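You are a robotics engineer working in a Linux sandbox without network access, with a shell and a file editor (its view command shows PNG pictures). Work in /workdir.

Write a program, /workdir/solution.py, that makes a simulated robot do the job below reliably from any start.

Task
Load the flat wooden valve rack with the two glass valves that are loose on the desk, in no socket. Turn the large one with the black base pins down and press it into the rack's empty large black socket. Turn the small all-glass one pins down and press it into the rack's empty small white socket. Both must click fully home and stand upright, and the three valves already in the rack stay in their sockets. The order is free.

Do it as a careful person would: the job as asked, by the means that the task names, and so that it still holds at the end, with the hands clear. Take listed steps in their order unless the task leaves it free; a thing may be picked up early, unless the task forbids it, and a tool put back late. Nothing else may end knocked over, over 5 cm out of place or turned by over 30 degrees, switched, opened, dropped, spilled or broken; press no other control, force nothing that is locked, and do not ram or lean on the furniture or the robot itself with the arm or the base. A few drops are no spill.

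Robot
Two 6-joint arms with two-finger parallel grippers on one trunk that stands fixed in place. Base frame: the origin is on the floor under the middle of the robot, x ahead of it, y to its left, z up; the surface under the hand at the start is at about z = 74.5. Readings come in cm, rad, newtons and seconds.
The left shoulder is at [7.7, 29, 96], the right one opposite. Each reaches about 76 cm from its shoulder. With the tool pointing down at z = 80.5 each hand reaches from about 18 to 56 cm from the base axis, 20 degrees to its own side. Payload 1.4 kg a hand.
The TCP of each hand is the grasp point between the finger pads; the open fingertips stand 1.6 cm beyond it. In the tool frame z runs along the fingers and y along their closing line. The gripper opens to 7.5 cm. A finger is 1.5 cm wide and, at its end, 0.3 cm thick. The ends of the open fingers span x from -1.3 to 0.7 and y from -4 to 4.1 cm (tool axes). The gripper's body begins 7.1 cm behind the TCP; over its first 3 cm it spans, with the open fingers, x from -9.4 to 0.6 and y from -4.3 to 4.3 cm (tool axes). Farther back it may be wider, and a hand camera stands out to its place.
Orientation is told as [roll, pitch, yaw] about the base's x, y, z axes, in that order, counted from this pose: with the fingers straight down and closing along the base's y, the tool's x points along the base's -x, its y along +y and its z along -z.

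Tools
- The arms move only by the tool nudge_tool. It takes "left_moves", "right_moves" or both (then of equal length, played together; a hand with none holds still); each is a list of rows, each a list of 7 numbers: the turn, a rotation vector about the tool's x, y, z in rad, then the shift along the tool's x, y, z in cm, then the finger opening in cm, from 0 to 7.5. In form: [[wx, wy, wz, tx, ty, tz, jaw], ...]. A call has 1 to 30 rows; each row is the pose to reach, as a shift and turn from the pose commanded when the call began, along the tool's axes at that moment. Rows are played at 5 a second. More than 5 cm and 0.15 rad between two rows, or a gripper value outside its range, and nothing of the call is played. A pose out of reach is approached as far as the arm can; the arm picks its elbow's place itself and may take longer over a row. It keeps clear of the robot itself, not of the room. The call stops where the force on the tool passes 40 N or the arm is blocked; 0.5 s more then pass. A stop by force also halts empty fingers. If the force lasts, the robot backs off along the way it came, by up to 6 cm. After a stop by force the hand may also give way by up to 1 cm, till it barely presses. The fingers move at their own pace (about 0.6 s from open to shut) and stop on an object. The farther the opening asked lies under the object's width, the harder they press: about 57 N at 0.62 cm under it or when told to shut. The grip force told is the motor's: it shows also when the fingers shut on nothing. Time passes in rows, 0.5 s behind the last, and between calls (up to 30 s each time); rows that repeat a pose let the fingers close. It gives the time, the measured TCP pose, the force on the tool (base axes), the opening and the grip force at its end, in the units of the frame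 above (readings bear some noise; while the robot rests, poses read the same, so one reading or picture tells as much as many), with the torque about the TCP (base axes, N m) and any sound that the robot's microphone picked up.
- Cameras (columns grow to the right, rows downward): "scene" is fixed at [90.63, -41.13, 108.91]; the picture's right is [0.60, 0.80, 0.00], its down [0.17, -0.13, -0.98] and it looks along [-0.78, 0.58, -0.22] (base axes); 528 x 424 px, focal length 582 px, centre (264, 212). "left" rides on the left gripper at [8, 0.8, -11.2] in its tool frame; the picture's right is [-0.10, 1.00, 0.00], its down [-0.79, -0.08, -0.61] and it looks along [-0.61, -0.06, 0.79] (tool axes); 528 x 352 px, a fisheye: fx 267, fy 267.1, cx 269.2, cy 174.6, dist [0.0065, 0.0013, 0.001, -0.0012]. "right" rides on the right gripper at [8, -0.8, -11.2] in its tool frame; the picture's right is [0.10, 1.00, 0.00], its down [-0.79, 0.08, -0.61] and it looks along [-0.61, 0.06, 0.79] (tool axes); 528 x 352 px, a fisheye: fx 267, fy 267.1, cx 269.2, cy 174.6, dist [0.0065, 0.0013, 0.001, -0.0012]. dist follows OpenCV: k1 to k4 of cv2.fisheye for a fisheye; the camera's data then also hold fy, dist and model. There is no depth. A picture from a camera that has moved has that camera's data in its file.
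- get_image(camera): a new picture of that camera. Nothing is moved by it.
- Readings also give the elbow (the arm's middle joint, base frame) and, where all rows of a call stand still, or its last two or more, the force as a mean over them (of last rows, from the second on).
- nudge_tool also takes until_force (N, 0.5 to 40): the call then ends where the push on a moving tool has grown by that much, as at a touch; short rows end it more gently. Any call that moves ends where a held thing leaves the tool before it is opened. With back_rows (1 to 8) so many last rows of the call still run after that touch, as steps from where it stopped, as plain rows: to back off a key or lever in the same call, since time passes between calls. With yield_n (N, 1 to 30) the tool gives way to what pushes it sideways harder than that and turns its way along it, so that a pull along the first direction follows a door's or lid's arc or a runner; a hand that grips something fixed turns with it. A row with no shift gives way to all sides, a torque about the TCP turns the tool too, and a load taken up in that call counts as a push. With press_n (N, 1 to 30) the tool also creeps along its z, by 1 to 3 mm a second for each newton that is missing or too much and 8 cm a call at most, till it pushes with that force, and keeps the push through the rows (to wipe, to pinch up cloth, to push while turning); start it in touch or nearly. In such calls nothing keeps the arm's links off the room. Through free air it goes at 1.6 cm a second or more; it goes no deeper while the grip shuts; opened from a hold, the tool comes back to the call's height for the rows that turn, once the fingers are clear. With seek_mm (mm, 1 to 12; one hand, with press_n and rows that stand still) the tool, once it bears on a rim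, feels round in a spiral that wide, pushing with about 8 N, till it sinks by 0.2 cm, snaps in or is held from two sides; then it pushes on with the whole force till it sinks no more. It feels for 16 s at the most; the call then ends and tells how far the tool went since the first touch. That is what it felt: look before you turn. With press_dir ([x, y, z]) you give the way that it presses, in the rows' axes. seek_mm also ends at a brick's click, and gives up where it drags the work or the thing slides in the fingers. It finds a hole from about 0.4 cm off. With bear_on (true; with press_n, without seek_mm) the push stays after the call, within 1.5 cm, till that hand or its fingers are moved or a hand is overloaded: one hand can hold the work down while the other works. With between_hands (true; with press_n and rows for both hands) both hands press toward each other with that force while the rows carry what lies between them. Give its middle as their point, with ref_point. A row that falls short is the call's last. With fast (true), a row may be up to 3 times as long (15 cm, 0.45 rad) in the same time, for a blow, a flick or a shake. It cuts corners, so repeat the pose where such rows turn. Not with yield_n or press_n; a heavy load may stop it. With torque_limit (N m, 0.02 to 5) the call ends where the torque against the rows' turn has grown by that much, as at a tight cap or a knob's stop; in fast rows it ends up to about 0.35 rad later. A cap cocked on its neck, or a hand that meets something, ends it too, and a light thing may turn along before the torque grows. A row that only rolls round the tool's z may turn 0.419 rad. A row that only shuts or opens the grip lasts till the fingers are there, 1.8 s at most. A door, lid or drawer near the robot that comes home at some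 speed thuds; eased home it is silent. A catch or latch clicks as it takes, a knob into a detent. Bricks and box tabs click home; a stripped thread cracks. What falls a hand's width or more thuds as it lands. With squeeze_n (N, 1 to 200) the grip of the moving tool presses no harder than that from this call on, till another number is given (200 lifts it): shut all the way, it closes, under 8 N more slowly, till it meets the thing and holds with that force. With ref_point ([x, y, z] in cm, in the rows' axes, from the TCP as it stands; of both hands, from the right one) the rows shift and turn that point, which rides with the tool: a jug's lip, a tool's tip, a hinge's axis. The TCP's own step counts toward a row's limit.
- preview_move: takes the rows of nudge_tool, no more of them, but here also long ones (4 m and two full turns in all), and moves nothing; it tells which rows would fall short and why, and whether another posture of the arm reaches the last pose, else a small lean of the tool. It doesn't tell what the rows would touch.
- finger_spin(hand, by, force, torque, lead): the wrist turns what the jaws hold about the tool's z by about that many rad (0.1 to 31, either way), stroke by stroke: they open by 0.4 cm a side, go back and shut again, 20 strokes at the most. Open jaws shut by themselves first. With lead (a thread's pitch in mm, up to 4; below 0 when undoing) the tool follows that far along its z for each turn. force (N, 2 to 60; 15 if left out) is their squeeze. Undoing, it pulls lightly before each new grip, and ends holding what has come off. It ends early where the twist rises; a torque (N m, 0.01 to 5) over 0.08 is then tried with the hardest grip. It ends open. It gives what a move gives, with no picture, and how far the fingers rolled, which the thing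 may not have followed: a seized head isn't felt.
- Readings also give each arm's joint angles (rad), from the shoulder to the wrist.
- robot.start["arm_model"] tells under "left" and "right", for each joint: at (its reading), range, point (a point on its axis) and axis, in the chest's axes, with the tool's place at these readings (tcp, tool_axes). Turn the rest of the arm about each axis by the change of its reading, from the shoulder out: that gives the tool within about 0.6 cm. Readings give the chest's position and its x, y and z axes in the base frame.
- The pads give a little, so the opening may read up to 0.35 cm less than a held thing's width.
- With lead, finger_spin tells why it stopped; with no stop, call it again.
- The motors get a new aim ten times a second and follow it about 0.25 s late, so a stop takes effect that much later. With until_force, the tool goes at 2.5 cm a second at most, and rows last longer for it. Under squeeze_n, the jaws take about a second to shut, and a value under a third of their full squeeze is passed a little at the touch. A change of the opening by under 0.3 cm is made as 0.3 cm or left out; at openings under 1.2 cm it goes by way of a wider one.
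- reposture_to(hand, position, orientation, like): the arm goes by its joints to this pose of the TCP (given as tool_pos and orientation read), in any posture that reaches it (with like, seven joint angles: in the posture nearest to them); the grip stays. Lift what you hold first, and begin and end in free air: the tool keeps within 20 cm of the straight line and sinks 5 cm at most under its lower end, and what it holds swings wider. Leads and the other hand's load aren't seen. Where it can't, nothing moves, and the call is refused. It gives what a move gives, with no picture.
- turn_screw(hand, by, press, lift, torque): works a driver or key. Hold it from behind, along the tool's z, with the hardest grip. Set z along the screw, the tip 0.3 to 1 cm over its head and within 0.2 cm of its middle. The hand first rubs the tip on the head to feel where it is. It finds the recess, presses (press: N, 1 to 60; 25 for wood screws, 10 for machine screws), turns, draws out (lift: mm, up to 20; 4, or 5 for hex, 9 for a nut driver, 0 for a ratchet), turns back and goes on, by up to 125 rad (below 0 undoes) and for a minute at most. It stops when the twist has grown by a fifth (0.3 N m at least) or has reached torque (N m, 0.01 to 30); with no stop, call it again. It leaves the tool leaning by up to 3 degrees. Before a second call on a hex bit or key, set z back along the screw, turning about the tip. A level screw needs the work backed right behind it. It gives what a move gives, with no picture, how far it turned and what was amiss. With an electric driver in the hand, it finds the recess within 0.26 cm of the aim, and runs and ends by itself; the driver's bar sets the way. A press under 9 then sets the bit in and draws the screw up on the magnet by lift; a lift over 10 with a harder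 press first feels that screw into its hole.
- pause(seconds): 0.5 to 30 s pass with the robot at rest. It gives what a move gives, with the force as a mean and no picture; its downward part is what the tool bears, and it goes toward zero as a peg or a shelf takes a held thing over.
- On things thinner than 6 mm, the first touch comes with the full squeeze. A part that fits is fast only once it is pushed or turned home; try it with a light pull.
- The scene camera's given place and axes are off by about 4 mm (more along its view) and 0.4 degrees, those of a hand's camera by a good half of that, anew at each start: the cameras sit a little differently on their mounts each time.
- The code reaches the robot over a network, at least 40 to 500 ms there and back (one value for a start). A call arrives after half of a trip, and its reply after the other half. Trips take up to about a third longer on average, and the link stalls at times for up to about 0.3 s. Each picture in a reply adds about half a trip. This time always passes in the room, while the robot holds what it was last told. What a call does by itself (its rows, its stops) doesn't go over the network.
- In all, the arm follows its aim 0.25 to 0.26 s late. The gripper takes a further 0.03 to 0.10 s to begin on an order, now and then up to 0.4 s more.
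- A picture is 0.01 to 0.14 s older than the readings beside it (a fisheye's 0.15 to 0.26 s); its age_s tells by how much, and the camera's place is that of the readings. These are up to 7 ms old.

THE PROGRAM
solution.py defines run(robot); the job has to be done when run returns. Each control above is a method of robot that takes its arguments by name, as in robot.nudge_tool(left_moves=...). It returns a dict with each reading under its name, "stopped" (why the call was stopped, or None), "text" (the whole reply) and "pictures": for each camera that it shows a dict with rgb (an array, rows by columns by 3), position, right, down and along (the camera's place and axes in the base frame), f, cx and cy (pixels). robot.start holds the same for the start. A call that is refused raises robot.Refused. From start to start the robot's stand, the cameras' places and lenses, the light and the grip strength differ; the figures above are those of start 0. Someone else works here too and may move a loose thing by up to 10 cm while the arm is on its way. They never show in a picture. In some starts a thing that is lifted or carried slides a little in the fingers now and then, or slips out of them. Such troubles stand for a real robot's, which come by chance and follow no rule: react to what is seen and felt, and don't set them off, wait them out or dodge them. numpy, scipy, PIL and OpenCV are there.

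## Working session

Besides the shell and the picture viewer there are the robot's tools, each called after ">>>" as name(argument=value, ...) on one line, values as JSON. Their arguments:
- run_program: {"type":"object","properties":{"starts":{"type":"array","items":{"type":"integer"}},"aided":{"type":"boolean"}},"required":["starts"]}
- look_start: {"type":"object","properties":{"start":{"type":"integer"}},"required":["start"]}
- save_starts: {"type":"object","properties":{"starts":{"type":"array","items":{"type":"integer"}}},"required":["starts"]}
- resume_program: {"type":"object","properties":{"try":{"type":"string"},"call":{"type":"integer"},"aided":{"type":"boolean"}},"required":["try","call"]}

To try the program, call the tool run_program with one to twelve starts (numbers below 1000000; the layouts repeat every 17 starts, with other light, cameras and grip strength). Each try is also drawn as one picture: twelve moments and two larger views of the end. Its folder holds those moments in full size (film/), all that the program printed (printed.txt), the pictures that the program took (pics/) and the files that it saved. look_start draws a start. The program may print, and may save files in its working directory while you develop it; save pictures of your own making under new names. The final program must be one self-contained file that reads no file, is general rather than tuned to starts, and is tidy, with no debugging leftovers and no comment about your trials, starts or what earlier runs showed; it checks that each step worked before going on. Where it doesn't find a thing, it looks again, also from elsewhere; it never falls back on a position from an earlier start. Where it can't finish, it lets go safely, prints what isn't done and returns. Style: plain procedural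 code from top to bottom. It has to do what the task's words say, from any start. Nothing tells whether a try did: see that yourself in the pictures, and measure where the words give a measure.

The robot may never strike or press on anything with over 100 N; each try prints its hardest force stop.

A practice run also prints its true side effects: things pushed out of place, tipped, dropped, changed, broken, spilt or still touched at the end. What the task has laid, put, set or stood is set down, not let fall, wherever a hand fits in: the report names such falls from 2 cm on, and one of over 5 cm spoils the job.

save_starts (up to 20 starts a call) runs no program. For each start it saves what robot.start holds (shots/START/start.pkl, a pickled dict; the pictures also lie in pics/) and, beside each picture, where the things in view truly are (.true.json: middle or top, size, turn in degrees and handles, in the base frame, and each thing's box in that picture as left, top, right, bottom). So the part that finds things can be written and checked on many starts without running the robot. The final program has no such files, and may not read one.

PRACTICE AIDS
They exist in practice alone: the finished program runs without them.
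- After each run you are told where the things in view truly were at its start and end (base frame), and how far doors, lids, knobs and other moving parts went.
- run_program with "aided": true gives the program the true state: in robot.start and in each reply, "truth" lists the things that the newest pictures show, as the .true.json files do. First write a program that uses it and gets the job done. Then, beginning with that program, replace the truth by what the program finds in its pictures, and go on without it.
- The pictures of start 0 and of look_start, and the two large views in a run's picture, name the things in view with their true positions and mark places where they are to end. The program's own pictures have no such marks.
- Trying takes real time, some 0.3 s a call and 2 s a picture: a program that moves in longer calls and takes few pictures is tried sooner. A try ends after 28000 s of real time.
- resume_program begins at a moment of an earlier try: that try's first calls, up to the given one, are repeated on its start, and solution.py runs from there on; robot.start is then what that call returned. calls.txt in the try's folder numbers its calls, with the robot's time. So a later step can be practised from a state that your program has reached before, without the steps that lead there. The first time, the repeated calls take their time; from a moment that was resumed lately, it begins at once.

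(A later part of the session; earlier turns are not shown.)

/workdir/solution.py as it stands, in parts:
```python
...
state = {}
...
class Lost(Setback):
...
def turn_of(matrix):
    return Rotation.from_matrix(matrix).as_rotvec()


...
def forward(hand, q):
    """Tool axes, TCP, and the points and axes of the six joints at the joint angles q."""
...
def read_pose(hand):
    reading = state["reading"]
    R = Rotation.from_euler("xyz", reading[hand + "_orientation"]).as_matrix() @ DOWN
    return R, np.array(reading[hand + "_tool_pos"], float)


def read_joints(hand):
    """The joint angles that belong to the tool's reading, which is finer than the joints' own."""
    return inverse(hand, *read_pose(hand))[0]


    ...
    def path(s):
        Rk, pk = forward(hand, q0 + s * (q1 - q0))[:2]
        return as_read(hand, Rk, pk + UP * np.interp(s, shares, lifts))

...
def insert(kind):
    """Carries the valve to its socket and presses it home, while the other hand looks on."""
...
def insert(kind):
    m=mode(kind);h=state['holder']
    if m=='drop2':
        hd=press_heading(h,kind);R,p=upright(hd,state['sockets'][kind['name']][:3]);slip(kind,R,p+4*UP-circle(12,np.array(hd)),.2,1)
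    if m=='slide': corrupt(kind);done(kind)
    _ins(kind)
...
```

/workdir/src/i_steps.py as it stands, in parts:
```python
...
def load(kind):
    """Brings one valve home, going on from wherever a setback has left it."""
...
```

```bash
cd /workdir; sed -n 195,300p runs/034_start4/log.txt | cut -c1-220
```

```text
#154 l t=358 [ 30.09  36.05 100.02] F [2.3, 0.7, 1.6] j 7.46  ([53.0, 15.0, 81.7], 0)
#155 r t=361 [42.09  5.45 91.83] F [2.4, 3.4, -0.8] j 7.50  ([53.0, 15.0, 81.7], 0)
#156 r t=366 [ 29.93 -35.83 100.05] F [0.3, 0.2, -1.6] j 7.50  ([53.0, 15.0, 81.7], 0)
pick -0.11 right foot 45 20
#157 r t=367 [ 29.94 -35.84 100.06] F [0.5, -0.2, -0.7] j 7.50 
#158 r t=371 [39.35 -6.01 86.73] F [-3.3, -2.8, -0.3] j 7.50  ([38.0, -2.0, 77.3], 180)
#159 look 51 right reach_for
#160 r t=373 [31.75  0.42 86.76] F [4.0, 5.5, -0.3] j 7.50  ([38.0, -2.0, 77.3], 180)
#161 look 52 right reach_for
#162 r t=375 [35.68 -2.85 86.69] F [-2.9, -2.3, 0.3] j 7.50  ([38.0, -2.0, 77.3], 180)
#163 look 53 right reach_for
  near [[ 0.02  0.15 -0.02] [ 0.    0.15 -0.02]] 3 0.55 [37.29 -0.54 77.4 ]
#164 r t=377 [36.48 -1.63 82.52] F [-3.9, -2.4, 0.0] j 7.50  ([38.0, -2.0, 77.3], 180)
#165 look 54 right reach_for
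  near [[-0.01  0.07 -0.02] [-0.02  0.07 -0.02]] 1 0.57 [37.23 -0.5  77.43]
#166 r t=379 [37.16 -0.55 79.21] F [-1.8, -2.3, 0.6] j 5.12  ([38.0, -2.0, 77.3], 180)
#167 r t=381 [37.29 -0.66 79.25] F [-2.2, -1.1, -1.5] j 5.12  ([38.0, -2.0, 77.3], 180)
#168 r t=382 [37.17 -0.56 79.33] F [0.7, 0.0, -2.2] j 5.12  ([38.0, -2.0, 77.3], 180)
#169 r t=384 [37.19 -0.48 79.39] F [0.1, -0.6, -0.2] j 1.96 {'squeeze_n': 30} ([38.0, -2.0, 77.4], 180)
#170 r t=386 [37.17 -0.56 83.07] F [0.4, -0.2, -1.9] j 1.96  ([37.9, -2.0, 81.0], 180)
HOOK slide [ 0.   -1.68  0.  ] [ 0.11 -0.    0.29]
gaps 532344457788755432323455788775444323 25
handover [29.71 10.89 91.38] [ 0.15 -0.98  0.16] 0.43
#171 r t=392 [29.6  10.83 91.36] F [1.8, 1.4, -1.5] j 1.96  ([30.6, 11.4, 90.7], 100)
#172 l t=393 [29.97 36.09 99.99] F [2.0, -1.1, 0.2] j 7.46  ([30.6, 11.4, 90.7], 100)
#173 l t=399 [33.25 22.79 92.04] F [-0.2, 0.5, -0.3] j 7.46  ([30.6, 11.4, 90.7], 100)
#174 look 55 left reach_for
#175 l t=401 [23.47 21.43 93.58] F [1.7, 0.6, -1.2] j 7.46  ([30.6, 11.4, 90.7], 100)
#176 look 56 left reach_for
#177 l t=403 [28.45 22.14 92.76] F [-1.3, -1.0, 1.2] j 7.46  ([30.6, 11.4, 90.7], 100)
#178 look 57 left reach_for
  near [[-0.21 -0.18 -0.12] [-0.14 -0.45 -0.16]] 3 0.55 [29.53 13.26 90.82]
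#179 l t=406 [28.78 18.03 91.53] F [-1.0, -0.4, 0.6] j 7.46  ([30.6, 11.4, 90.7], 100)
#180 look 58 left reach_for
  near [[0.13 0.2  0.18] [0.14 0.17 0.17]] 1 0.52 [29.4  13.03 90.93]
#181 l t=408 [28.7  14.49 90.58] F [-2.1, 2.2, 1.1] j 4.56  ([30.6, 11.4, 90.7], 100)
FAR [ 0.72 -0.09  0.97 -2.7   0.75  6.33]
#182 l t=409 [28.71 14.5  90.57] F [-2.0, 2.3, 0.7] j 4.56  ([30.6, 11.4, 90.7], 100) left hand out of reach, approached as far as the arm can: row 1 (row 1: joint 6 at its end (1 is at the shoulder); short by 0.3 cm and
#183 l t=410 [28.84 14.58 90.37] F [-0.9, 3.0, -3.8] j 4.56  ([30.5, 11.4, 90.7], 100)
FAR [ 0.91 -1.73  2.39 -8.08  0.45  6.24]
#184 l t=411 [28.95 14.59 90.84] F [1.0, 3.7, -3.5] j 4.56  ([30.5, 11.4, 90.7], 100) left hand out of reach, approached as far as the arm can: row 2 (row 2: joint 6 at its end (1 is at the shoulder); short by 0.3 cm and
#185 l t=412 [28.73 14.65 90.46] F [-3.4, 0.5, 1.8] j 4.56  ([30.5, 11.4, 90.7], 100) left hand out of reach, approached as far as the arm can: row 2 (row 2: joint 6 at its end (1 is at the shoulder); short by 0.3 cm and
#186 l t=414 [28.81 14.63 90.34] F [-1.0, 3.1, 1.0] j 1.96 {'squeeze_n': 50} ([30.2, 11.4, 90.7], 100)
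#187 r t=416 [29.36 10.79 91.38] F [0.5, 0.7, -2.0] j 4.06  ([30.2, 11.4, 90.7], 99)
#188 r t=418 [28.41  4.1  93.21] F [1.3, 2.1, -2.3] j 4.06  ([30.2, 11.4, 90.7], 99)
#189 r t=423 [ 29.98 -36.1  100.11] F [0.6, 0.5, -1.5] j 7.46  ([30.2, 11.4, 90.7], 99)
HOOK slide [ 0.  -7.9  0. ] [0.18 0.   0.37]
HOOK
#190 l t=430 [45.12 10.38 85.69] F [-4.8, 2.5, -0.1] j 1.94  ([45.8, 8.8, 83.8], 10)
#191 l t=432 [45.56 10.17 85.88] F [4.0, -1.1, 1.1] j 1.94  ([46.3, 8.7, 84.0], 10)
#192 r t=436 [45.22 -0.92 88.06] F [0.5, 0.1, 2.6] j 7.46  ([46.3, 8.7, 84.0], 10)
#193 look 59 right insert
#194 l t=438 [53.77  6.07 85.91] F [-11.5, 6.0, -0.4] j 1.94  ([51.5, 5.9, 80.6], 15)
FAR [ 1.35 -4.94  9.03 -4.86  1.87 -0.59]
#195 l t=442 [52.54  6.03 84.55] F [7.2, -4.0, 0.1] j 1.94  ([52.7, 4.4, 82.5], 10)
    descend [-0.67  0.35 -1.02] trim [-0.08 -0.86  0.83 -0.86 -0.08  0.38]
#196 look 60 left line_up
#197 look 61 right line_up
  anchors [ 0.43 -0.12  0.01 -0.83] 10.05 [-0.46  0.43 -0.17 -0.37] 7.22
  lined [[-0.4   0.03  0.11] [ 0.08  0.03 -0.07]] [-6.52  3.53] 0.54 mid [-0.86  0.37  4.78] T[-0.8   0.4   4.95] 10
#198 l t=445 [52.81  6.   84.97] F [-1.6, 0.3, 0.9] j 1.94  ([53.5, 4.1, 83.0], 3)
    descend [-0.42  0.28 -0.62] trim [-0.15 -0.86  0.47 -0.86 -0.38  0.34]
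#199 look 62 left line_up
#200 look 63 right line_up
  anchors [-0.4   0.17 -0.04  0.8 ] 14.01 [-0.18  0.11 -0.07 -0.84] 7.79
  lined [[-0.1   0.06 -0.11] [ 0.11  0.04 -0.2 ]] [-3.06  1.81] 0.54 mid [-0.01  0.13  5.37] T[0.   0.1  5.45] 3
#201 l t=449 [52.49  6.04 85.11] F [0.5, -1.0, 0.6] j 1.94  ([53.3, 4.1, 83.2], 1)
    descend [-0.3   0.11 -0.29] trim [-0.06 -0.86  0.47 -0.86 -0.03  0.29]
#202 look 64 left line_up
#203 look 65 right line_up
  anchors [ 0.01  0.01 -0.05  1.15] 12.99 [-0.12  0.15 -0.05  0.41] 7.72
  lined [[0.03 0.01 0.01] [0.05 0.01 0.01]] [-0.96  0.29] 0.59 mid [-0.28  0.12  5.54] T[-0.2   0.1   5.65] 1
#204 l t=453 [52.51  6.15 82.53] F [-2.1, 0.1, 1.7] j 1.94  ([53.3, 4.2, 80.6], 1)
    descend [-0.29  0.28 -0.24] trim [-0.04 -0.86  0.6  -0.86 -0.27  0.4 ]
#205 l t=456 [52.33  5.98 82.37] F [-1.8, 1.3, 1.2] j 1.94  ([53.2, 4.0, 80.5], 1)
    descend [-0.48  0.11 -0.41] trim [-0.26 -0.86  0.62 -0.86 -0.51  0.16]
#206 l t=459 [52.4   6.21 82.36] F [0.6, -0.9, 0.9] j 1.94  ([53.2, 4.2, 80.5], 0)
    descend [-0.4   0.3  -0.42] trim [-0.06 -0.83 -0.21 -0.77 -0.14  0.44]
   spot [0. 0. 0.] [-0.4   0.3  -0.02]
#207 l t=462 [52.61  5.8  82.28] F [-1.1, 0.9, 3.5] j 1.94  ([53.5, 4.0, 80.4], 0)
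    touch [-0.14 -0.14 -0.09]
#208 l t=464 [52.59  5.95 82.02] F [-5.5, 2.3, 3.8] j 1.94  ([53.5, 4.0, 80.3], 1)
    press 5 [-0.17  0.03 -0.35] 0.26 T[0.   0.   2.75] 1
#209 l t=466 [52.54  5.97 81.81] F [-5.3, 2.9, 8.6] j 1.94  ([53.5, 4.0, 80.3], 1)
    press 9 [-0.23  0.05 -0.57] 0.47 T[0.   0.   2.75] 1
#210 l t=468 [52.54  5.98 81.58] F [-2.7, 0.9, 12.0] j 1.94  ([53.5, 4.0, 80.2], 1)
    press 12 [-0.24  0.07 -0.79] 0.70 T[0.   0.   2.65] 1
#211 l t=470 [52.46  6.03 81.37] F [-4.3, 1.8, 14.9] j 1.94  ([53.5, 4.0, 80.1], 0)
    press 15 [-0.36  0.12 -1.01] 0.91 T[0.   0.   2.55] 0
#212 l t=473 [52.35  6.07 81.18] F [-3.2, 1.1, 18.8] j 1.94  ([53.5, 4.0, 80.0], 1)
    press 18 [-0.46  0.17 -1.19] 1.10 T[0.   0.   2.45] 1
#213 l t=474 [52.65  5.71 81.6 ] F [1.7, -1.2, 2.5] j 1.94  ([53.6, 4.0, 79.7], 0) heard: snap stops so far: 1, the hardest at 40 N stopped in row 2 (left hand): the force on the tool passed its limit at 40 N (the readin
    press 21 [-0.13 -0.2  -0.78] 0.69 T[0.   0.   2.15] 0
#214 l t=475 [52.67  5.96 81.36] F [6.5, -3.9, 8.9] j 1.94  ([53.6, 4.0, 79.7], 0) stops so far: 1, the hardest at 40 N
#215 l t=476 [52.71  5.99 81.39] F [-2.3, 1.2, 5.6] j 1.94  ([53.6, 4.0, 79.7], 0) stops so far: 1, the hardest at 40 N
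#216 l t=477 [52.7   5.85 81.64] F [3.5, -1.6, 2.3] j 1.94  ([53.6, 4.0, 79.7], 0) stops so far: 1, the hardest at 40 N
#217 l t=478 [52.85  5.78 81.66] F [2.5, -1.3, 1.2] j 3.54  ([53.6, 4.0, 79.7], 0) stops so far: 1, the hardest at 40 N
#218 l t=480 [50.58  7.05 85.06] F [5.6, -3.2, -0.7] j 3.54  ([53.6, 4.0, 79.7], 0) stops so far: 1, the hardest at 40 N
#219 look 66 left straighten
#220 look 67 right straighten
  stands [-0.65 -0.04] 0.57 0.66 [ 0.01 -0.06  0.1 ] [-0.28 -0.17  0.2 ] T[0.   0.   2.15] 0
#221 l t=483 [48.07  8.44 89.52] F [4.2, -2.6, -0.8] j 3.54  ([53.6, 4.0, 79.7], 0) stops so far: 1, the hardest at 40 N
#222 l t=487 [29.95 36.01 99.73] F [3.0, 0.1, 2.3] j 7.50  ([53.6, 4.0, 79.7], 0) stops so far: 1, the hardest at 40 N
#223 r t=489 [41.52 -4.46 91.64] F [2.4, 2.1, -1.6] j 7.46  ([53.6, 4.0, 79.7], 0) stops so far: 1, the hardest at 40 N
#224 r t=493 [ 29.87 -36.17 100.25] F [0.4, 0.8, -0.5] j 7.46  ([53.6, 4.0, 79.7], 0) stops so far: 1, the hardest at 40 N
#225 l t=496 [40.96 24.64 92.31] F [0.2, 0.7, 0.8] j 7.50  ([53.6, 4.0, 79.7], 0) stops so far: 1, the hardest at 40 N
```

```bash
cd /workdir; cat > p43.py <<'E'
import pickle,sys,numpy as np
np.set_printoptions(precision=2,suppress=True,linewidth=170)
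f=open('runs/034_start4/moves.pkl','rb');L=[]
while True:
    try:L.append(pickle.load(f))
    except EOFError:break
for h,o,aims,r in L:
    if h=='left' and 404<r['clock']<446:
        q=np.array(r['left_joint angles'])[[0,1,3,4,5,6]]
        print('t',r['clock'],'aim',np.degrees(aims[-1]),'read',np.degrees(q),'diff',np.degrees(aims[-1]-q),r['left_tool_pos'],len(aims))
        if 'reach' in r['text']: print('   ',[l for l in r['text'].split('\n') if 'reach' in l])
s=pickle.load(open('runs/034_start4/start.pkl','rb'))
print(np.degrees(s['arm_model']['left']['range']))
E
python p43.py
```

```text
t 405.6 aim [-12.21  17.47 147.69  29.15  12.58  80.59] read [-12.61  18.22 147.08  30.02  13.01  80.1 ] diff [ 0.4  -0.75  0.61 -0.87 -0.43  0.49] [28.99, 17.54, 92.44] 7
t 407.9 aim [ -1.94  14.28 159.98 -16.83  12.97 119.98] read [ -2.69  14.32 159.11 -14.38  12.32 113.9 ] diff [ 0.76 -0.04  0.87 -2.45  0.66  6.07] [28.24, 13.92, 92.01] 7
t 408.7 aim [ -1.94  12.92 159.98 -16.83  12.97 119.98] read [ -2.69  14.32 159.11 -14.38  12.32 113.9 ] diff [ 0.76 -1.4   0.87 -2.45  0.66  6.07] [28.24, 13.92, 92.01] 4
    ['left hand out of reach, approached as far as the arm can: row 1 (row 1: joint 6 at its end (1 is at the shoulder); short by 0.3 cm and 0.017 rad)']
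t 410.2 aim [ -1.94  12.92 159.98 -16.83  12.97 119.98] read [ -2.92  14.61 157.62  -8.59  12.49 113.62] diff [ 0.99 -1.69  2.36 -8.23  0.48  6.36] [28.47, 14.0, 91.78] 4
t 411.2 aim [ -1.94  12.92 159.98 -16.83  12.97 119.98] read [ -2.92  13.29 157.62  -8.82  12.49 113.67] diff [ 0.99 -0.37  2.36 -8.    0.48  6.3 ] [28.57, 14.01, 92.25] 3
    ['left hand out of reach, approached as far as the arm can: row 2 (row 2: joint 6 at its end (1 is at the shoulder); short by 0.3 cm and 0.017 rad)']
t 412.3 aim [ -1.94  14.28 159.98 -16.83  12.97 119.98] read [ -2.98  14.32 157.91  -8.71  12.61 113.5 ] diff [ 1.04 -0.04  2.08 -8.12  0.37  6.47] [28.36, 14.07, 91.86] 3
    ['left hand out of reach, approached as far as the arm can: row 2 (row 2: joint 6 at its end (1 is at the shoulder); short by 0.3 cm and 0.017 rad)']
t 414.3 aim [ -2.85  14.79 158.35  -9.03  12.83 113.85] read [ -2.98  14.5  157.91  -9.51  12.72 113.5 ] diff [0.13 0.3  0.45 0.48 0.11 0.35] [28.43, 14.05, 91.76] 3
t 430.4 aim [28.42 32.87 87.87 37.32 86.16  4.14] read [26.81 35.18 84.91 39.88 84.22  4.58] diff [ 1.6  -2.31  2.96 -2.55  1.94 -0.44] [45.66, 7.66, 86.53] 30
t 431.5 aim [28.94 33.23 86.86 37.87 87.38  2.33] read [27.5  35.92 83.19 40.68 85.43  2.92] diff [ 1.44 -2.69  3.67 -2.81  1.95 -0.59] [46.08, 7.43, 86.7] 2
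t 438.5 aim [28.94 58.71 42.19 57.15 87.38  2.33] read [27.62 63.83 33.   62.11 85.43  2.81] diff [ 1.32 -5.11  9.19 -4.96  1.95 -0.47] [54.26, 3.07, 86.83] 8
t 441.5 aim [28.54 57.23 45.43 54.26 86.88  2.33] read [28.82 59.42 44.4  55.92 87.2   2.18] diff [-0.28 -2.19  1.02 -1.66 -0.33  0.16] [53.0, 3.03, 85.4] 12
t 445.3 aim [28.43 50.31 60.89 40.86 86.88  2.66] read [28.82 50.88 60.1  42.23 87.49  2.52] diff [-0.39 -0.57  0.79 -1.37 -0.61  0.14] [53.23, 3.02, 86.04] 12
[[-148.  173.]
 [ -88.  118.]
 [   0.    0.]
 [   2.  175.]
 [ -88.   88.]
 [   2.  178.]
 [-118.  118.]]
```

```bash
cd /workdir; ls runs/034_start4 | head -8; ls runs/034_start4/pics | wc -l; ls runs/034_start4/pics | tail -30; ls runs/034_start4/film; sed -n 190,200p runs/034_start4/calls.txt | cut -c1-200; cat > p44.py <<'E'
import pickle,sys,numpy as np
f=open('runs/034_start4/moves.pkl','rb');L=[]
while True:
    try:L.append(pickle.load(f))
    except EOFError:break
for h,o,aims,r in L:
    if 431<r['clock']<442:
        print(r['clock'],r['text']);print([t for t in r['truth'] if 'driver' in t['name']])
E
python p44.py
```

```text
calls.txt
film
film.png
log.txt
moves.pkl
pics
printed.txt
s001_left_survey.pkl
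144
211_left.json
211_left.png
213_left.json
213_left.png
215_left.json
215_left.png
217_left.json
217_left.png
231_right.json
231_right.png
234_left.json
234_left.png
235_right.json
235_right.png
237_left.json
237_left.png
238_right.json
238_right.png
241_left.json
241_left.png
242_right.json
242_right.png
259_left.json
259_left.png
260_right.json
260_right.png
266_left.json
266_left.png
269_right.json
269_right.png
00_0s.png
01_18s.png
02_50s.png
03_89s.png
04_114s.png
05_139s.png
06_184s.png
07_241s.png
08_300s.png
09_355s.png
10_449s.png
11_500s.png
190 414.3 s nudge_tool
191 415.7 s nudge_tool
192 418.2 s nudge_tool
193 423.4 s nudge_tool
194 430.4 s nudge_tool
195 431.5 s nudge_tool
196 436.0 s nudge_tool
197 436.1 s get_image
198 438.5 s nudge_tool
199 441.5 s nudge_tool
200 441.6 s get_image
431.5 clock: 431.5
left_tool_pos: [46.08, 7.43, 86.7]
left_orientation: [-0.098, -0.349, -0.426]
left_wrist_force: [4.0, -1.1, 1.1]
left_wrist_torque: [-0.04, 0.13, 0.04]
left_opening: 1.94
left_gripper_force: 45.5
left_joint angles: [0.48, 0.627, 0.0, 1.452, 0.71, 1.491, 0.051]
left_elbow: [21.5, 21.9, 117.4]
right_tool_pos: [29.38, -37.28, 100.18]
right_orientation: [-0.038, -0.161, 0.03]
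right_wrist_force: [0.3, 1.2, -1.5]
right_wrist_torque: [0.01, -0.03, -0.04]
right_opening: 7.46
right_gripper_force: 0.0
right_joint angles: [-0.257, -0.093, 0.0, 1.812, 1.258, 1.562, -0.284]
right_elbow: [5.59, -29.89, 122.29]
left joints allow a turn about the tool's z of: [2.094, -2.094]
chest position: [-0.0, 0.01, 95.99]
chest axes: [[1.0, 0.0, 0.0], [0.0, 1.0, 0.0], [0.0, 0.0, 1.0]]
[{'name': 'driver valve', 'centre': [46.3, 8.7, 84.0], 'size': [2.1, 2.1, 5.6], 'yaw': 48.0, 'tilt': 10, 'foot_top_z': [81.0, 87.0]}]
436.0 clock: 436.0
left_tool_pos: [46.06, 7.42, 86.67]
left_orientation: [-0.1, -0.347, -0.426]
left_wrist_force: [0.2, -0.6, 0.8]
left_wrist_torque: [-0.07, -0.01, 0.04]
left_opening: 1.94
left_gripper_force: 45.4
left_joint angles: [0.48, 0.628, 0.0, 1.452, 0.71, 1.491, 0.051]
left_elbow: [21.5, 21.9, 117.4]
right_tool_pos: [46.23, -2.47, 87.9]
right_orientation: [-0.096, -0.991, 0.806]
right_wrist_force: [0.5, 0.1, 2.6]
right_wrist_torque: [-0.07, 0.07, 0.04]
right_opening: 7.46
right_gripper_force: 0.1
right_joint angles: [0.579, 0.368, 0.0, 2.128, -0.346, 1.475, -0.124]
right_elbow: [15.59, -23.71, 120.6]
right joints allow a turn about the tool's z of: [2.094, -1.92]
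chest position: [-0.0, 0.01, 95.99]
chest axes: [[1.0, 0.0, 0.0], [0.0, 1.0, 0.0], [0.0, 0.0, 1.0]]
[{'name': 'driver valve', 'centre': [46.3, 8.7, 84.0], 'size': [2.1, 2.1, 5.6], 'yaw': 48.0, 'tilt': 10, 'foot_top_z': [81.0, 87.0]}]
438.5 clock: 438.5
left_tool_pos: [54.26, 3.07, 86.83]
left_orientation: [-0.098, -0.365, -0.427]
left_wrist_force: [-11.5, 6.0, -0.4]
left_wrist_torque: [-0.06, -0.06, -0.07]
left_opening: 1.94
left_gripper_force: 45.4
left_joint angles: [0.482, 1.114, 0.0, 0.576, 1.084, 1.491, 0.049]
left_elbow: [28.8, 18.1, 107.69]
right_tool_pos: [46.21, -2.47, 87.89]
right_orientation: [-0.096, -0.991, 0.806]
right_wrist_force: [0.5, -0.4, 1.7]
right_wrist_torque: [-0.06, 0.05, 0.05]
right_opening: 7.46
right_gripper_force: 0.0
right_joint angles: [0.579, 0.368, 0.0, 2.128, -0.346, 1.475, -0.124]
right_elbow: [15.59, -23.71, 120.6]
left joints allow a turn about the tool's z of: [2.094, -1.92]
chest position: [-0.0, 0.01, 95.99]
chest axes: [[1.0, 0.0, 0.0], [0.0, 1.0, 0.0], [0.0, 0.0, 1.0]]
[{'name': 'driver valve', 'centre': [51.5, 5.9, 80.6], 'size': [2.1, 2.1, 5.6], 'yaw': 49.0, 'tilt': 15, 'foot_top_z': [77.6, 83.7]}]
441.5 clock: 441.5
left_tool_pos: [53.0, 3.03, 85.4]
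left_orientation: [-0.063, -0.353, -0.462]
left_wrist_force: [7.2, -4.0, 0.1]
left_wrist_torque: [0.03, 0.04, 0.0]
left_opening: 1.94
left_gripper_force: 44.8
left_joint angles: [0.503, 1.037, 0.0, 0.775, 0.976, 1.522, 0.038]
left_elbow: [27.69, 18.11, 109.4]
right_tool_pos: [46.19, -2.47, 87.86]
right_orientation: [-0.094, -0.991, 0.806]
right_wrist_force: [0.7, -0.4, 1.8]
right_wrist_torque: [-0.05, -0.01, 0.03]
right_opening: 7.46
right_gripper_force: 0.1
right_joint angles: [0.579, 0.368, 0.0, 2.128, -0.346, 1.475, -0.124]
right_elbow: [15.59, -23.71, 120.6]
left joints allow a turn about the tool's z of: [1.92, -2.094]
chest position: [-0.0, 0.01, 95.99]
chest axes: [[1.0, 0.0, 0.0], [0.0, 1.0, 0.0], [0.0, 0.0, 1.0]]
[{'name': 'driver valve', 'centre': [52.7, 4.4, 82.5], 'size': [2.1, 2.1, 5.6], 'yaw': 47.0, 'tilt': 10, 'foot_top_z': [79.5, 85.4]}]
```

```bash
cd /workdir; cat > p45.py <<'E'
import pickle,sys,numpy as np,glob
np.set_printoptions(precision=2,suppress=True,linewidth=170)
for d in sorted(glob.glob('runs/03[0-4]_*')):
    try:f=open(d+'/moves.pkl','rb')
    except: continue
    L=[]
    while True:
        try:L.append(pickle.load(f))
        except EOFError:break
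    prev={};diffs=[]
    for h,o,aims,r in L:
        q=np.array(r[h+'_joint angles'])[[0,1,3,4,5,6]]
        if not r.get('truth'):continue
        if 1.5<r[h+'_opening']<3.3 and r[h+'_gripper_force']>10:
            nm='power valve' if r[h+'_opening']>2.5 else 'driver valve'
            t=[t for t in r['truth'] if t['name']==nm]
            if t:
                dist=np.linalg.norm(np.array(t[0]['centre'])-r[h+'_tool_pos'])
                if (h,nm) in prev and abs(dist-prev[h,nm])>1.0: print(d,r['clock'],h,nm,'%.1f %.1f'%(prev[h,nm],dist),np.degrees(q),np.degrees(aims[-1]-q),len(aims))
                prev[h,nm]=dist
        else: prev={k:v for k,v in prev.items() if k[0]!=h}
E
python p45.py; grep -c FAR runs/03[0-4]*/log.txt
```

```text
runs/030_start14/log.txt:29
runs/030_start15/log.txt:10
runs/030_start16/log.txt:25
runs/032_start0/log.txt:0
runs/032_start1/log.txt:0
runs/032_start2/log.txt:0
runs/034_start3/log.txt:0
runs/034_start4/log.txt:3
runs/034_start5/log.txt:0
runs/034_start6/log.txt:0Traceback (most recent call last):
  File "/workdir/p45.py", line 19, in <module>
    if (h,nm) in prev and abs(dist-prev[h,nm])>1.0: print(d,r['clock'],h,nm,'%.1f %.1f'%(prev[h,nm],dist),np.degrees(q),np.degrees(aims[-1]-q),len(aims))
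                                                                                                                                   ~~~~~~~~^~
ValueError: operands could not be broadcast together with shapes (7,) (6,) 
```

```bash
cd /workdir; sed -i 's/03\[0-4\]_\*/03[2-4]_*/' p45.py; python p45.py; cat >> p45.py <<'E'
import sys
sys.path.insert(0,'.')
import solution as S
D=[]
for d in sorted(glob.glob('runs/03[2-4]_*')):
    try:f=open(d+'/moves.pkl','rb')
    except: continue
    st=pickle.load(open(d+'/start.pkl','rb'))
    S.state.update(model=st['arm_model'],chest=np.array(st['chest position']))
    while True:
        try:h,o,aims,r=pickle.load(f)
        except EOFError:break
        S.state['reading']=r
        if r[h+'_gripper_force']>10 and r[h+'_tool_pos'][0]>50 and r[h+'_tool_pos'][2]<86.5: continue
        q=S.read_joints(h);Ra,pa=S.forward(h,aims[-1])[:2];R,p=S.read_pose(h)
        D.append((np.linalg.norm(pa-p),np.degrees(np.linalg.norm(S.turn_of(Ra.T@R))),*np.degrees(np.abs(aims[-1]-q))))
    E=np.array(D);print(d,len(E),np.percentile(E,50,axis=0),np.percentile(E,95,axis=0),E.max(0));D=[]
E
python p45.py
```

```text
runs/034_start3 418.3 left driver valve 2.5 1.2 [ 39.08  28.07 117.69 -32.2   57.52  96.09] [-0.27 -0.92  0.52 -0.86 -0.55  0.48] 21
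runs/034_start4 438.5 left driver valve 3.0 7.4 [27.62 63.83 33.   62.11 85.43  2.81] [ 1.32 -5.11  9.19 -4.96  1.95 -0.47] 8
runs/034_start4 441.5 left driver valve 7.4 3.2 [28.82 59.42 44.4  55.92 87.2   2.18] [-0.28 -2.19  1.02 -1.66 -0.33  0.16] 12
runs/034_start5 118.8 right power valve 4.0 2.7 [ 40.22  44.58 117.11 -65.72  48.87  98.78] [-0.37  0.27  0.26 -1.15 -0.61  0.41] 22
runs/034_start5 430.7 right driver valve 1.1 3.0 [32.6  28.48 97.52 21.72 90.58 -0.8 ] [ 0.13 -0.66 -0.29 -0.28  0.08 -0.39] 29
runs/034_start6 427.7 right driver valve 1.8 0.8 [ 26.01  24.92 109.32  12.78  89.32  -2.12] [ 0.17 -0.94  0.49 -0.69  0.15 -0.32] 28
runs/034_start3 418.3 left driver valve 2.5 1.2 [ 39.08  28.07 117.69 -32.2   57.52  96.09] [-0.27 -0.92  0.52 -0.86 -0.55  0.48] 21
runs/034_start4 438.5 left driver valve 3.0 7.4 [27.62 63.83 33.   62.11 85.43  2.81] [ 1.32 -5.11  9.19 -4.96  1.95 -0.47] 8
runs/034_start4 441.5 left driver valve 7.4 3.2 [28.82 59.42 44.4  55.92 87.2   2.18] [-0.28 -2.19  1.02 -1.66 -0.33  0.16] 12
runs/034_start5 118.8 right power valve 4.0 2.7 [ 40.22  44.58 117.11 -65.72  48.87  98.78] [-0.37  0.27  0.26 -1.15 -0.61  0.41] 22
runs/034_start5 430.7 right driver valve 1.1 3.0 [32.6  28.48 97.52 21.72 90.58 -0.8 ] [ 0.13 -0.66 -0.29 -0.28  0.08 -0.39] 29
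runs/034_start6 427.7 right driver valve 1.8 0.8 [ 26.01  24.92 109.32  12.78  89.32  -2.12] [ 0.17 -0.94  0.49 -0.69  0.15 -0.32] 28Traceback (most recent call last):
  File "/workdir/p45.py", line 37, in <module>
    D.append((np.linalg.norm(pa-p),np.degrees(np.linalg.norm(S.turn_of(Ra.T@R))),*np.degrees(np.abs(aims[-1]-q))))
                                                                                                    ~~~~~~~~^~
ValueError: operands could not be broadcast together with shapes (7,) (6,) 
```

```bash
cd /workdir; cat > solution.py <<'E'
import numpy as np
def run(robot):
    def show(tag,r):
        print(tag,r['clock'],r['left_tool_pos'],r['left_joint angles'],r['left_wrist_force'],[(t['centre'],t['tilt']) for t in r.get('truth') or [] if t['name']=='driver valve'],list(r.get('pictures') or {}))
    show('start',robot.start)
    show('pause',robot.pause(seconds=0.5))
    show('pause',robot.pause(seconds=0.5))
    show('img',robot.get_image(camera='left'))
    from scipy.spatial.transform import Rotation
    R=Rotation.from_euler('xyz',robot.start['left_orientation']).as_matrix()@np.diag([-1.,1,-1])
    d=R.T@np.array([-8.18,4.36,0])
    for n in (7,7,14,14):
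        for sign in (1,-1):
            rows=[[0,0,0,*(sign*d*s),0] for s in list(np.linspace(0,1,n+1)[1:])+[1]]
            rows=[[float(v) for v in r] for r in rows]
            show('move %d %d'%(n,sign),robot.nudge_tool(left_moves=rows))
            show('  pause',robot.pause(seconds=0.5))
E
```

```text
(no output)
```

>>> resume_program(try="034_start4", call=198, aided=true)

```text
start 4: the program crashed; ended at 441 s after 3 calls; force stops 0; side effects: preamp valve is still touched; picture: runs/035_start4/film.png
truly, at the start (base frame, cm): right octal rack socket middle [53.0, 15.0, 77.5], turned -90.0 degrees; right noval rack socket middle [53.5, 4.0, 77.1], turned -90.0 degrees; power valve middle [38.0, 12.0, 79.2], turned -90.0 degrees; driver valve middle [38.0, -2.0, 77.3], turned -90.0 degrees; spare power valve middle [53.0, 27.0, 81.7], turned -90.0 degrees; spare rectifier valve middle [53.0, 21.0, 81.5], turned -90.0 degrees; glass fuse middle [48.7, 11.0, 77.9], turned -90.0 degrees; valve rack middle [51.5, 15.0, 75.6], turned -90.0 degrees; blackened fuse middle [48.7, 6.5, 77.9], turned -90.0 degrees; spare preamp valve middle [53.5, 9.5, 79.8], turned -90.0 degrees; glass beaker middle [58.0, 35.5, 80.0], turned -90.0 degrees; valve type knob middle [66.1, 17.0, 82.9], turned to -0.0 degrees (shut -50.0, open 100.0); lid middle [62.5, 46.0, 85.3], turned -80.0 degrees; dummy load middle [55.8, -24.0, 78.1], turned -90.0 degrees; test button middle [66.7, 5.5, 82.2], slid to -0.0 (shut 0.0, open 0.2); alcohol bottle middle [62.5, 46.0, 80.1], turned -80.0 degrees
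truly, at the end (base frame, cm): right octal rack socket middle [53.0, 15.0, 77.5], turned -90.0 degrees; right noval rack socket middle [53.5, 4.0, 77.1], turned -90.0 degrees; driver valve middle [53.3, 5.0, 83.8], turned 48.0 degrees; spare preamp valve middle [53.5, 9.5, 79.8], turned -90.0 degrees; blackened fuse middle [48.7, 6.5, 77.9], turned -90.0 degrees; power valve middle [53.0, 15.0, 81.7], turned 68.0 degrees; glass fuse middle [48.7, 11.0, 77.9], turned -90.0 degrees; test button middle [66.7, 5.5, 82.2], slid to -0.0 (shut 0.0, open 0.2); valve rack middle [51.5, 15.0, 75.6], turned -90.0 degrees; spare rectifier valve middle [53.0, 21.0, 81.5], turned -90.0 degrees; bench outlet switch middle [65.9, -5.0, 78.4], turned to -12.0 degrees (shut -12.0, open 12.0); valve type knob middle [66.1, 17.0, 82.9], turned to -0.0 degrees (shut -50.0, open 100.0); amplifier plug middle [65.5, -12.8, 79.3], turned -90.0 degrees; valve tester middle [72.0, 14.5, 78.2], turned -90.0 degrees; spare power valve middle [53.0, 27.0, 81.7], turned -90.0 degrees; valve tester switch middle [66.4, 25.0, 82.3], turned to -12.0 degrees (shut -12.0, open 12.0)
truly, parts that move: valve type knob turns from -50 (shut) to 100 (open) degrees: -0 at the start, -0 to -0 on the way, -0 at the end; test button slides from 0 (shut) to 2 (open) mm: -0 at the start, -0 to -0 on the way, -0 at the end; bench outlet switch turns from -12 (shut) to 12 (open) degrees: -12 at the start, -12 to -12 on the way, -12 at the end; valve tester switch turns from -12 (shut) to 12 (open) degrees: -12 at the start, -12 to -12 on the way, -12 at the end
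start 438.5 [54.27, 3.07, 86.83] [0.482, 1.114, 0.0, 0.576, 1.084, 1.491, 0.049] [-11.4, 6.9, 0.2] [([51.5, 5.9, 80.6], 15)] []
pause 439.6 [53.9, 3.26, 86.62] [0.482, 1.114, 0.0, 0.581, 1.096, 1.491, 0.049] [-11.7, 6.8, -0.2] [([52.6, 5.3, 82.8], 12)] []
pause 440.7 [54.06, 3.16, 86.85] [0.482, 1.114, 0.0, 0.572, 1.096, 1.491, 0.049] [-10.9, 5.8, 0.3] [([53.3, 5.0, 83.8], 9)] []
Traceback (most recent call last):
  File "solution.py", line 8, in run
    show('img',robot.get_image(camera='left'))
    ~~~~^^^^^^^^^^^^^^^^^^^^^^^^^^^^^^^^^^^^^^
  File "solution.py", line 4, in show
    print(tag,r['clock'],r['left_tool_pos'],r['left_joint angles'],r['left_wrist_force'],[(t['centre'],t['tilt']) for t in r.get('truth') or [] if t['name']=='driver valve'],list(r.get('pictures') or {}))
              ~^^^^^^^^^
KeyError: 'clock'
```

```bash
cd /workdir; cat > solution.py <<'E'
import numpy as np
def run(robot):
    def show(tag,r):
        print(tag,r['clock'],r['left_tool_pos'],np.round(np.degrees(r['left_joint angles']),1),r['left_wrist_force'],r['left_elbow'],[(t['centre'],t['tilt']) for t in r.get('truth') or [] if t['name']=='driver valve'])
    show('start',robot.start)
    from scipy.spatial.transform import Rotation
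    R=Rotation.from_euler('xyz',robot.start['left_orientation']).as_matrix()@np.diag([-1.,1,-1])
    d=R.T@np.array([8.18,-4.36,0])
    for n,part in ((7,1),(14,1),(7,.8)):
        for sign in (1,-1):
            rows=[[0,0,0,*(sign*d*s*part),0] for s in list(np.linspace(0,1,n+1)[1:])+[1]]
            rows=[[float(v) for v in r] for r in rows]
            show('move %d %d'%(n,sign),robot.nudge_tool(left_moves=rows))
            for _ in range(4 if sign>0 else 1): show('  pause',robot.pause(seconds=0.5))
E
```

```text
(no output)
```

>>> resume_program(try="034_start4", call=197, aided=true)

```text
start 4: the program ran to its end; ended at 469 s after 21 calls; force stops 0; side effects: preamp valve is still touched; picture: runs/036_start4/film.png
truly, at the start (base frame, cm): right octal rack socket middle [53.0, 15.0, 77.5], turned -90.0 degrees; right noval rack socket middle [53.5, 4.0, 77.1], turned -90.0 degrees; power valve middle [38.0, 12.0, 79.2], turned -90.0 degrees; driver valve middle [38.0, -2.0, 77.3], turned -90.0 degrees; spare power valve middle [53.0, 27.0, 81.7], turned -90.0 degrees; spare rectifier valve middle [53.0, 21.0, 81.5], turned -90.0 degrees; glass fuse middle [48.7, 11.0, 77.9], turned -90.0 degrees; valve rack middle [51.5, 15.0, 75.6], turned -90.0 degrees; blackened fuse middle [48.7, 6.5, 77.9], turned -90.0 degrees; spare preamp valve middle [53.5, 9.5, 79.8], turned -90.0 degrees; glass beaker middle [58.0, 35.5, 80.0], turned -90.0 degrees; valve type knob middle [66.1, 17.0, 82.9], turned to -0.0 degrees (shut -50.0, open 100.0); lid middle [62.5, 46.0, 85.3], turned -80.0 degrees; dummy load middle [55.8, -24.0, 78.1], turned -90.0 degrees; test button middle [66.7, 5.5, 82.2], slid to -0.0 (shut 0.0, open 0.2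); alcohol bottle middle [62.5, 46.0, 80.1], turned -80.0 degrees
truly, at the end (base frame, cm): right octal rack socket middle [53.0, 15.0, 77.5], turned -90.0 degrees; right noval rack socket middle [53.5, 4.0, 77.1], turned -90.0 degrees; driver valve middle [45.9, 8.7, 83.0], turned 48.0 degrees; blackened fuse middle [48.7, 6.5, 77.9], turned -90.0 degrees; glass fuse middle [48.7, 11.0, 77.9], turned -90.0 degrees; spare preamp valve middle [53.5, 9.5, 79.8], turned -90.0 degrees; power valve middle [53.0, 15.0, 81.7], turned 68.0 degrees; valve rack middle [51.5, 15.0, 75.6], turned -90.0 degrees; spare rectifier valve middle [53.0, 21.0, 81.5], turned -90.0 degrees; spare power valve middle [53.0, 27.0, 81.7], turned -90.0 degrees; test button middle [66.7, 5.5, 82.2], slid to -0.0 (shut 0.0, open 0.2); valve type knob middle [66.1, 17.0, 82.9], turned to -0.0 degrees (shut -50.0, open 100.0); bench outlet switch middle [65.9, -5.0, 78.4], turned to -12.0 degrees (shut -12.0, open 12.0); amplifier plug middle [65.5, -12.8, 79.3], turned -90.0 degrees; dummy load middle [55.8, -24.0, 78.1], turned -90.0 degrees; valve tester switch middle [66.4, 25.0, 82.3], turned to -12.0 degrees (shut -12.0, open 12.0)
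truly, parts that move: valve type knob turns from -50 (shut) to 100 (open) degrees: -0 at the start, -0 to -0 on the way, -0 at the end; test button slides from 0 (shut) to 2 (open) mm: -0 at the start, -0 to -0 on the way, -0 at the end; bench outlet switch turns from -12 (shut) to 12 (open) degrees: -12 at the start, -12 to -12 on the way, -12 at the end; valve tester switch turns from -12 (shut) to 12 (open) degrees: -12 at the start, -12 to -12 on the way, -12 at the end
, 5.1, 83.6], 10)]
  pause 441.9 [53.83, 3.23, 86.14] [27.6 65.9  0.  30.1 64.9 85.4  2.9] [-17.0, 9.9, 0.1] [29.1, 17.9, 106.81] [([52.6, 5.3, 83.0], 11)]
  pause 443.0 [53.83, 3.22, 86.13] [27.6 65.9  0.  30.1 64.9 85.4  2.9] [-17.1, 9.3, 0.0] [29.1, 17.9, 106.81] [([52.5, 5.3, 83.0], 11)]
move 7 -1 445.2 [45.61, 7.53, 85.33] [27.6 38.2  0.  82.1 42.1 85.4  2.8] [9.4, -4.4, 0.3] [22.29, 21.5, 116.7] [([50.7, 6.2, 88.3], 2)]
  pause 446.3 [45.93, 7.37, 85.48] [27.6 38.1  0.  82.2 41.3 85.4  2.8] [8.8, -4.5, -0.7] [22.2, 21.5, 116.78] [([48.7, 7.3, 85.3], 6)]
move 14 1 449.9 [54.45, 2.89, 87.54] [27.6 64.2  0.  30.6 63.4 85.4  2.8] [-11.5, 7.3, -0.3] [28.81, 18.0, 107.5] [([51.7, 5.7, 81.5], 14)]
  pause 451.0 [54.05, 3.12, 86.72] [27.6 65.   0.  30.6 64.2 85.4  2.8] [-12.2, 6.4, 0.2] [28.98, 18.01, 107.21] [([52.2, 5.4, 82.4], 12)]
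  pause 452.1 [54.22, 3.02, 86.78] [27.6 65.5  0.  29.5 64.5 85.4  2.8] [-8.1, 4.9, -0.2] [29.09, 17.89, 106.88] [([53.0, 5.0, 83.6], 9)]
  pause 453.3 [54.23, 3.02, 86.79] [27.6 65.5  0.  29.5 64.5 85.4  2.8] [-7.2, 4.4, -0.4] [29.09, 17.89, 106.88] [([53.0, 5.0, 83.6], 9)]
  pause 454.4 [54.23, 3.01, 86.79] [27.6 65.6  0.  29.5 64.5 85.4  2.8] [-7.3, 4.0, -1.0] [29.09, 17.89, 106.88] [([53.0, 5.0, 83.6], 9)]
move 14 -1 458.0 [46.14, 7.26, 86.08] [27.6 37.3  0.  82.2 41.  85.4  2.8] [7.0, -3.8, -0.1] [21.9, 21.7, 117.02] [([47.8, 7.7, 84.8], 7)]
  pause 459.1 [45.9, 7.38, 85.83] [27.6 37.3  0.  82.7 41.  85.4  2.8] [6.4, -2.7, 0.7] [21.9, 21.7, 117.02] [([46.0, 8.6, 83.1], 11)]
move 7 1 461.3 [52.42, 3.97, 86.44] [27.6 56.4  0.  47.7 56.1 85.4  2.8] [-8.6, 4.8, 0.3] [27.21, 18.92, 110.61] [([52.3, 5.3, 83.6], 10)]
  pause 462.4 [52.45, 3.96, 86.48] [27.6 56.4  0.  47.6 56.1 85.4  2.8] [-9.9, 5.4, 0.0] [27.21, 18.92, 110.61] [([52.4, 5.3, 83.7], 10)]
  pause 463.5 [52.46, 3.95, 86.49] [27.6 56.4  0.  47.6 56.1 85.4  2.8] [-9.3, 4.8, 0.4] [27.21, 18.92, 110.61] [([52.4, 5.3, 83.7], 10)]
  pause 464.6 [52.47, 3.95, 86.49] [27.6 56.4  0.  47.6 56.1 85.4  2.8] [-9.0, 5.1, -0.5] [27.21, 18.92, 110.61] [([52.4, 5.3, 83.7], 10)]
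  pause 465.7 [52.51, 3.96, 86.5] [27.6 56.4  0.  47.6 56.1 85.4  2.8] [-9.5, 4.7, -0.1] [27.31, 18.9, 110.6] [([52.4, 5.3, 83.7], 10)]
move 7 -1 467.9 [45.79, 7.37, 85.76] [27.7 37.3  0.  82.9 41.  85.4  2.8] [5.5, -2.8, -0.9] [21.91, 21.6, 117.02] [([45.9, 8.7, 83.0], 11)]
  pause 469.1 [45.78, 7.37, 85.76] [27.7 37.3  0.  82.9 41.  85.4  2.8] [5.4, -2.7, 0.0] [21.91, 21.6, 117.02] [([45.9, 8.7, 83.0], 11)]
```

```bash
cd /workdir; cat > solution.py <<'E'
import numpy as np
def run(robot):
    def show(tag,r):
        c=[np.array(t['centre']) for t in r.get('truth') or [] if t['name']=='driver valve'][0]
        print(tag,np.round(np.degrees(r['left_joint angles'])[[1,3,4]]),np.round(c-r['left_tool_pos'],1),file=open('out.txt','a'))
    from scipy.spatial.transform import Rotation
    R=Rotation.from_euler('xyz',robot.start['left_orientation']).as_matrix()@np.diag([-1.,1,-1])
    d=R.T@np.array([8.18,-4.36,0])
    for n,part in ((4,.7),(4,.8),(7,.85),(7,.9),(7,.95),(28,1),(4,-.8)):
        for sign in (1,-1):
            rows=[[0,0,0,*(sign*d*s*part),0] for s in list(np.linspace(0,1,n+1)[1:])+[1]]
            rows=[[float(v) for v in r] for r in rows]
            show('move %d %.2f %d'%(n,part,sign),robot.nudge_tool(left_moves=rows))
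            show('     pause',robot.pause(seconds=3))
E
cat > p46.py <<'E'
import pickle,sys,numpy as np,glob
for d in sorted(glob.glob('runs/03[0-4]_*')):
    try:f=open(d+'/moves.pkl','rb')
    except: continue
    L=[]
    while True:
        try:L.append(pickle.load(f))
        except EOFError:break
    E=[(round(np.degrees(r[h+'_joint angles'][3])),round(np.degrees(r[h+'_joint angles'][1])),h[0],r[h+'_opening']) for h,o,a,r in L]
    print(d,[min([e for e in E if lo<e[3]<hi],default=None) for lo,hi in((1.5,2.3),(2.7,3.3),(3.4,8))])
E
python p46.py
```

```text
runs/030_start14 [(72, 47, 'l', 1.97), (71, 44, 'r', 3.09), (49, 60, 'r', 7.5)]
runs/030_start15 [(59, 52, 'l', 1.78), (65, 49, 'r', 3.05), (52, 44, 'r', 7.5)]
runs/030_start16 [(61, 52, 'l', 1.95), (68, 46, 'r', 3.09), (50, 45, 'r', 7.47)]
runs/032_start0 [(18, 72, 'r', 1.89), None, (54, 59, 'r', 3.57)]
runs/032_start1 [(59, 56, 'l', 1.94), None, (60, 56, 'l', 3.54)]
runs/032_start2 [(67, 53, 'r', 1.95), None, (65, 37, 'r', 7.49)]
runs/034_start3 [(46, 61, 'l', 1.94), (62, 46, 'l', 2.94), (52, 63, 'l', 5.05)]
runs/034_start4 [(33, 64, 'l', 1.94), (46, 59, 'r', 3.08), (52, 50, 'r', 7.48)]
runs/034_start5 [(56, 56, 'l', 1.96), (72, 41, 'l', 2.97), (61, 57, 'l', 5.04)]
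runs/034_start6 [(59, 54, 'l', 1.96), (62, 45, 'l', 2.94), (62, 57, 'l', 5.1)]
```

>>> resume_program(try="034_start4", call=197, aided=true)

```text
start 4: the program ran to its end; ended at 523 s after 28 calls; force stops 0; side effects: preamp valve is still touched; picture: runs/037_start4/film.png
truly, at the start (base frame, cm): right octal rack socket middle [53.0, 15.0, 77.5], turned -90.0 degrees; right noval rack socket middle [53.5, 4.0, 77.1], turned -90.0 degrees; power valve middle [38.0, 12.0, 79.2], turned -90.0 degrees; driver valve middle [38.0, -2.0, 77.3], turned -90.0 degrees; spare power valve middle [53.0, 27.0, 81.7], turned -90.0 degrees; spare rectifier valve middle [53.0, 21.0, 81.5], turned -90.0 degrees; glass fuse middle [48.7, 11.0, 77.9], turned -90.0 degrees; valve rack middle [51.5, 15.0, 75.6], turned -90.0 degrees; blackened fuse middle [48.7, 6.5, 77.9], turned -90.0 degrees; spare preamp valve middle [53.5, 9.5, 79.8], turned -90.0 degrees; glass beaker middle [58.0, 35.5, 80.0], turned -90.0 degrees; valve type knob middle [66.1, 17.0, 82.9], turned to -0.0 degrees (shut -50.0, open 100.0); lid middle [62.5, 46.0, 85.3], turned -80.0 degrees; dummy load middle [55.8, -24.0, 78.1], turned -90.0 degrees; test button middle [66.7, 5.5, 82.2], slid to -0.0 (shut 0.0, open 0.2); alcohol bottle middle [62.5, 46.0, 80.1], turned -80.0 degrees
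truly, at the end (base frame, cm): right octal rack socket middle [53.0, 15.0, 77.5], turned -90.0 degrees; right noval rack socket middle [53.5, 4.0, 77.1], turned -90.0 degrees; driver valve middle [46.1, 8.5, 83.9], turned 48.0 degrees; blackened fuse middle [48.7, 6.5, 77.9], turned -90.0 degrees; glass fuse middle [48.7, 11.0, 77.9], turned -90.0 degrees; spare preamp valve middle [53.5, 9.5, 79.8], turned -90.0 degrees; power valve middle [53.0, 15.0, 81.7], turned 68.0 degrees; valve rack middle [51.5, 15.0, 75.6], turned -90.0 degrees; spare rectifier valve middle [53.0, 21.0, 81.5], turned -90.0 degrees; spare power valve middle [53.0, 27.0, 81.7], turned -90.0 degrees; test button middle [66.7, 5.5, 82.2], slid to -0.0 (shut 0.0, open 0.2); valve type knob middle [66.1, 17.0, 82.9], turned to -0.0 degrees (shut -50.0, open 100.0); bench outlet switch middle [65.9, -5.0, 78.4], turned to -12.0 degrees (shut -12.0, open 12.0); amplifier plug middle [65.5, -12.8, 79.3], turned -90.0 degrees; dummy load middle [55.8, -24.0, 78.1], turned -90.0 degrees; valve tester switch middle [66.4, 25.0, 82.3], turned to -12.0 degrees (shut -12.0, open 12.0)
truly, parts that move: valve type knob turns from -50 (shut) to 100 (open) degrees: -0 at the start, -0 to -0 on the way, -0 at the end; test button slides from 0 (shut) to 2 (open) mm: -0 at the start, -0 to -0 on the way, -0 at the end; bench outlet switch turns from -12 (shut) to 12 (open) degrees: -12 at the start, -12 to -12 on the way, -12 at the end; valve tester switch turns from -12 (shut) to 12 (open) degrees: -12 at the start, -12 to -12 on the way, -12 at the end
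```

```bash
cd /workdir; cat runs/037_start4/out.txt
```

```text
move 4 0.70 1 [52. 55. 53.] [ 0.1  1.4 -2.8]
     pause [53. 55. 53.] [ 0.   1.4 -2.8]
move 4 0.70 -1 [37. 83. 41.] [ 0.1  1.3 -2.7]
     pause [37. 83. 41.] [ 0.2  1.3 -2.7]
move 4 0.80 1 [56. 48. 56.] [-0.4  1.6 -3.3]
     pause [56. 47. 56.] [-0.   1.4 -2.8]
move 4 0.80 -1 [37. 83. 41.] [ 0.4  1.2 -2.5]
     pause [37. 83. 41.] [ 0.1  1.2 -2.7]
move 7 0.85 1 [58. 44. 58.] [-0.4  1.5 -3.2]
     pause [58. 44. 58.] [-0.2  1.4 -2.9]
move 7 0.85 -1 [37. 83. 41.] [ 0.1  1.3 -2.7]
     pause [37. 83. 41.] [ 0.1  1.3 -2.7]
move 7 0.90 1 [60. 41. 59.] [-1.1  2.  -4. ]
     pause [60. 41. 59.] [-0.2  1.5 -2.9]
move 7 0.90 -1 [37. 82. 41.] [ 0.3  1.2 -2.6]
     pause [37. 83. 41.] [ 0.2  1.2 -2.7]
move 7 0.95 1 [62. 37. 61.] [-2.1  2.5 -5.3]
     pause [62. 36. 61.] [-0.5  1.6 -3. ]
move 7 0.95 -1 [37. 82. 41.] [ 1.8  0.3 -1.1]
     pause [37. 83. 41.] [ 0.1  1.2 -2.7]
move 28 1.00 1 [65. 30. 64.] [-2.9  2.8 -6. ]
     pause [65. 30. 65.] [-1.2  2.  -3.2]
move 28 1.00 -1 [37. 83. 41.] [ 0.1  1.2 -2.7]
     pause [37. 83. 41.] [ 0.1  1.3 -2.7]
move 4 -0.80 1 [ 22. 106.  33.] [ 0.2  1.2 -2.6]
     pause [ 22. 106.  33.] [ 0.2  1.2 -2.6]
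move 4 -0.80 -1 [36. 84. 40.] [ 0.2  1.2 -2.7]
     pause [36. 84. 40.] [ 0.2  1.1 -2.7]
```

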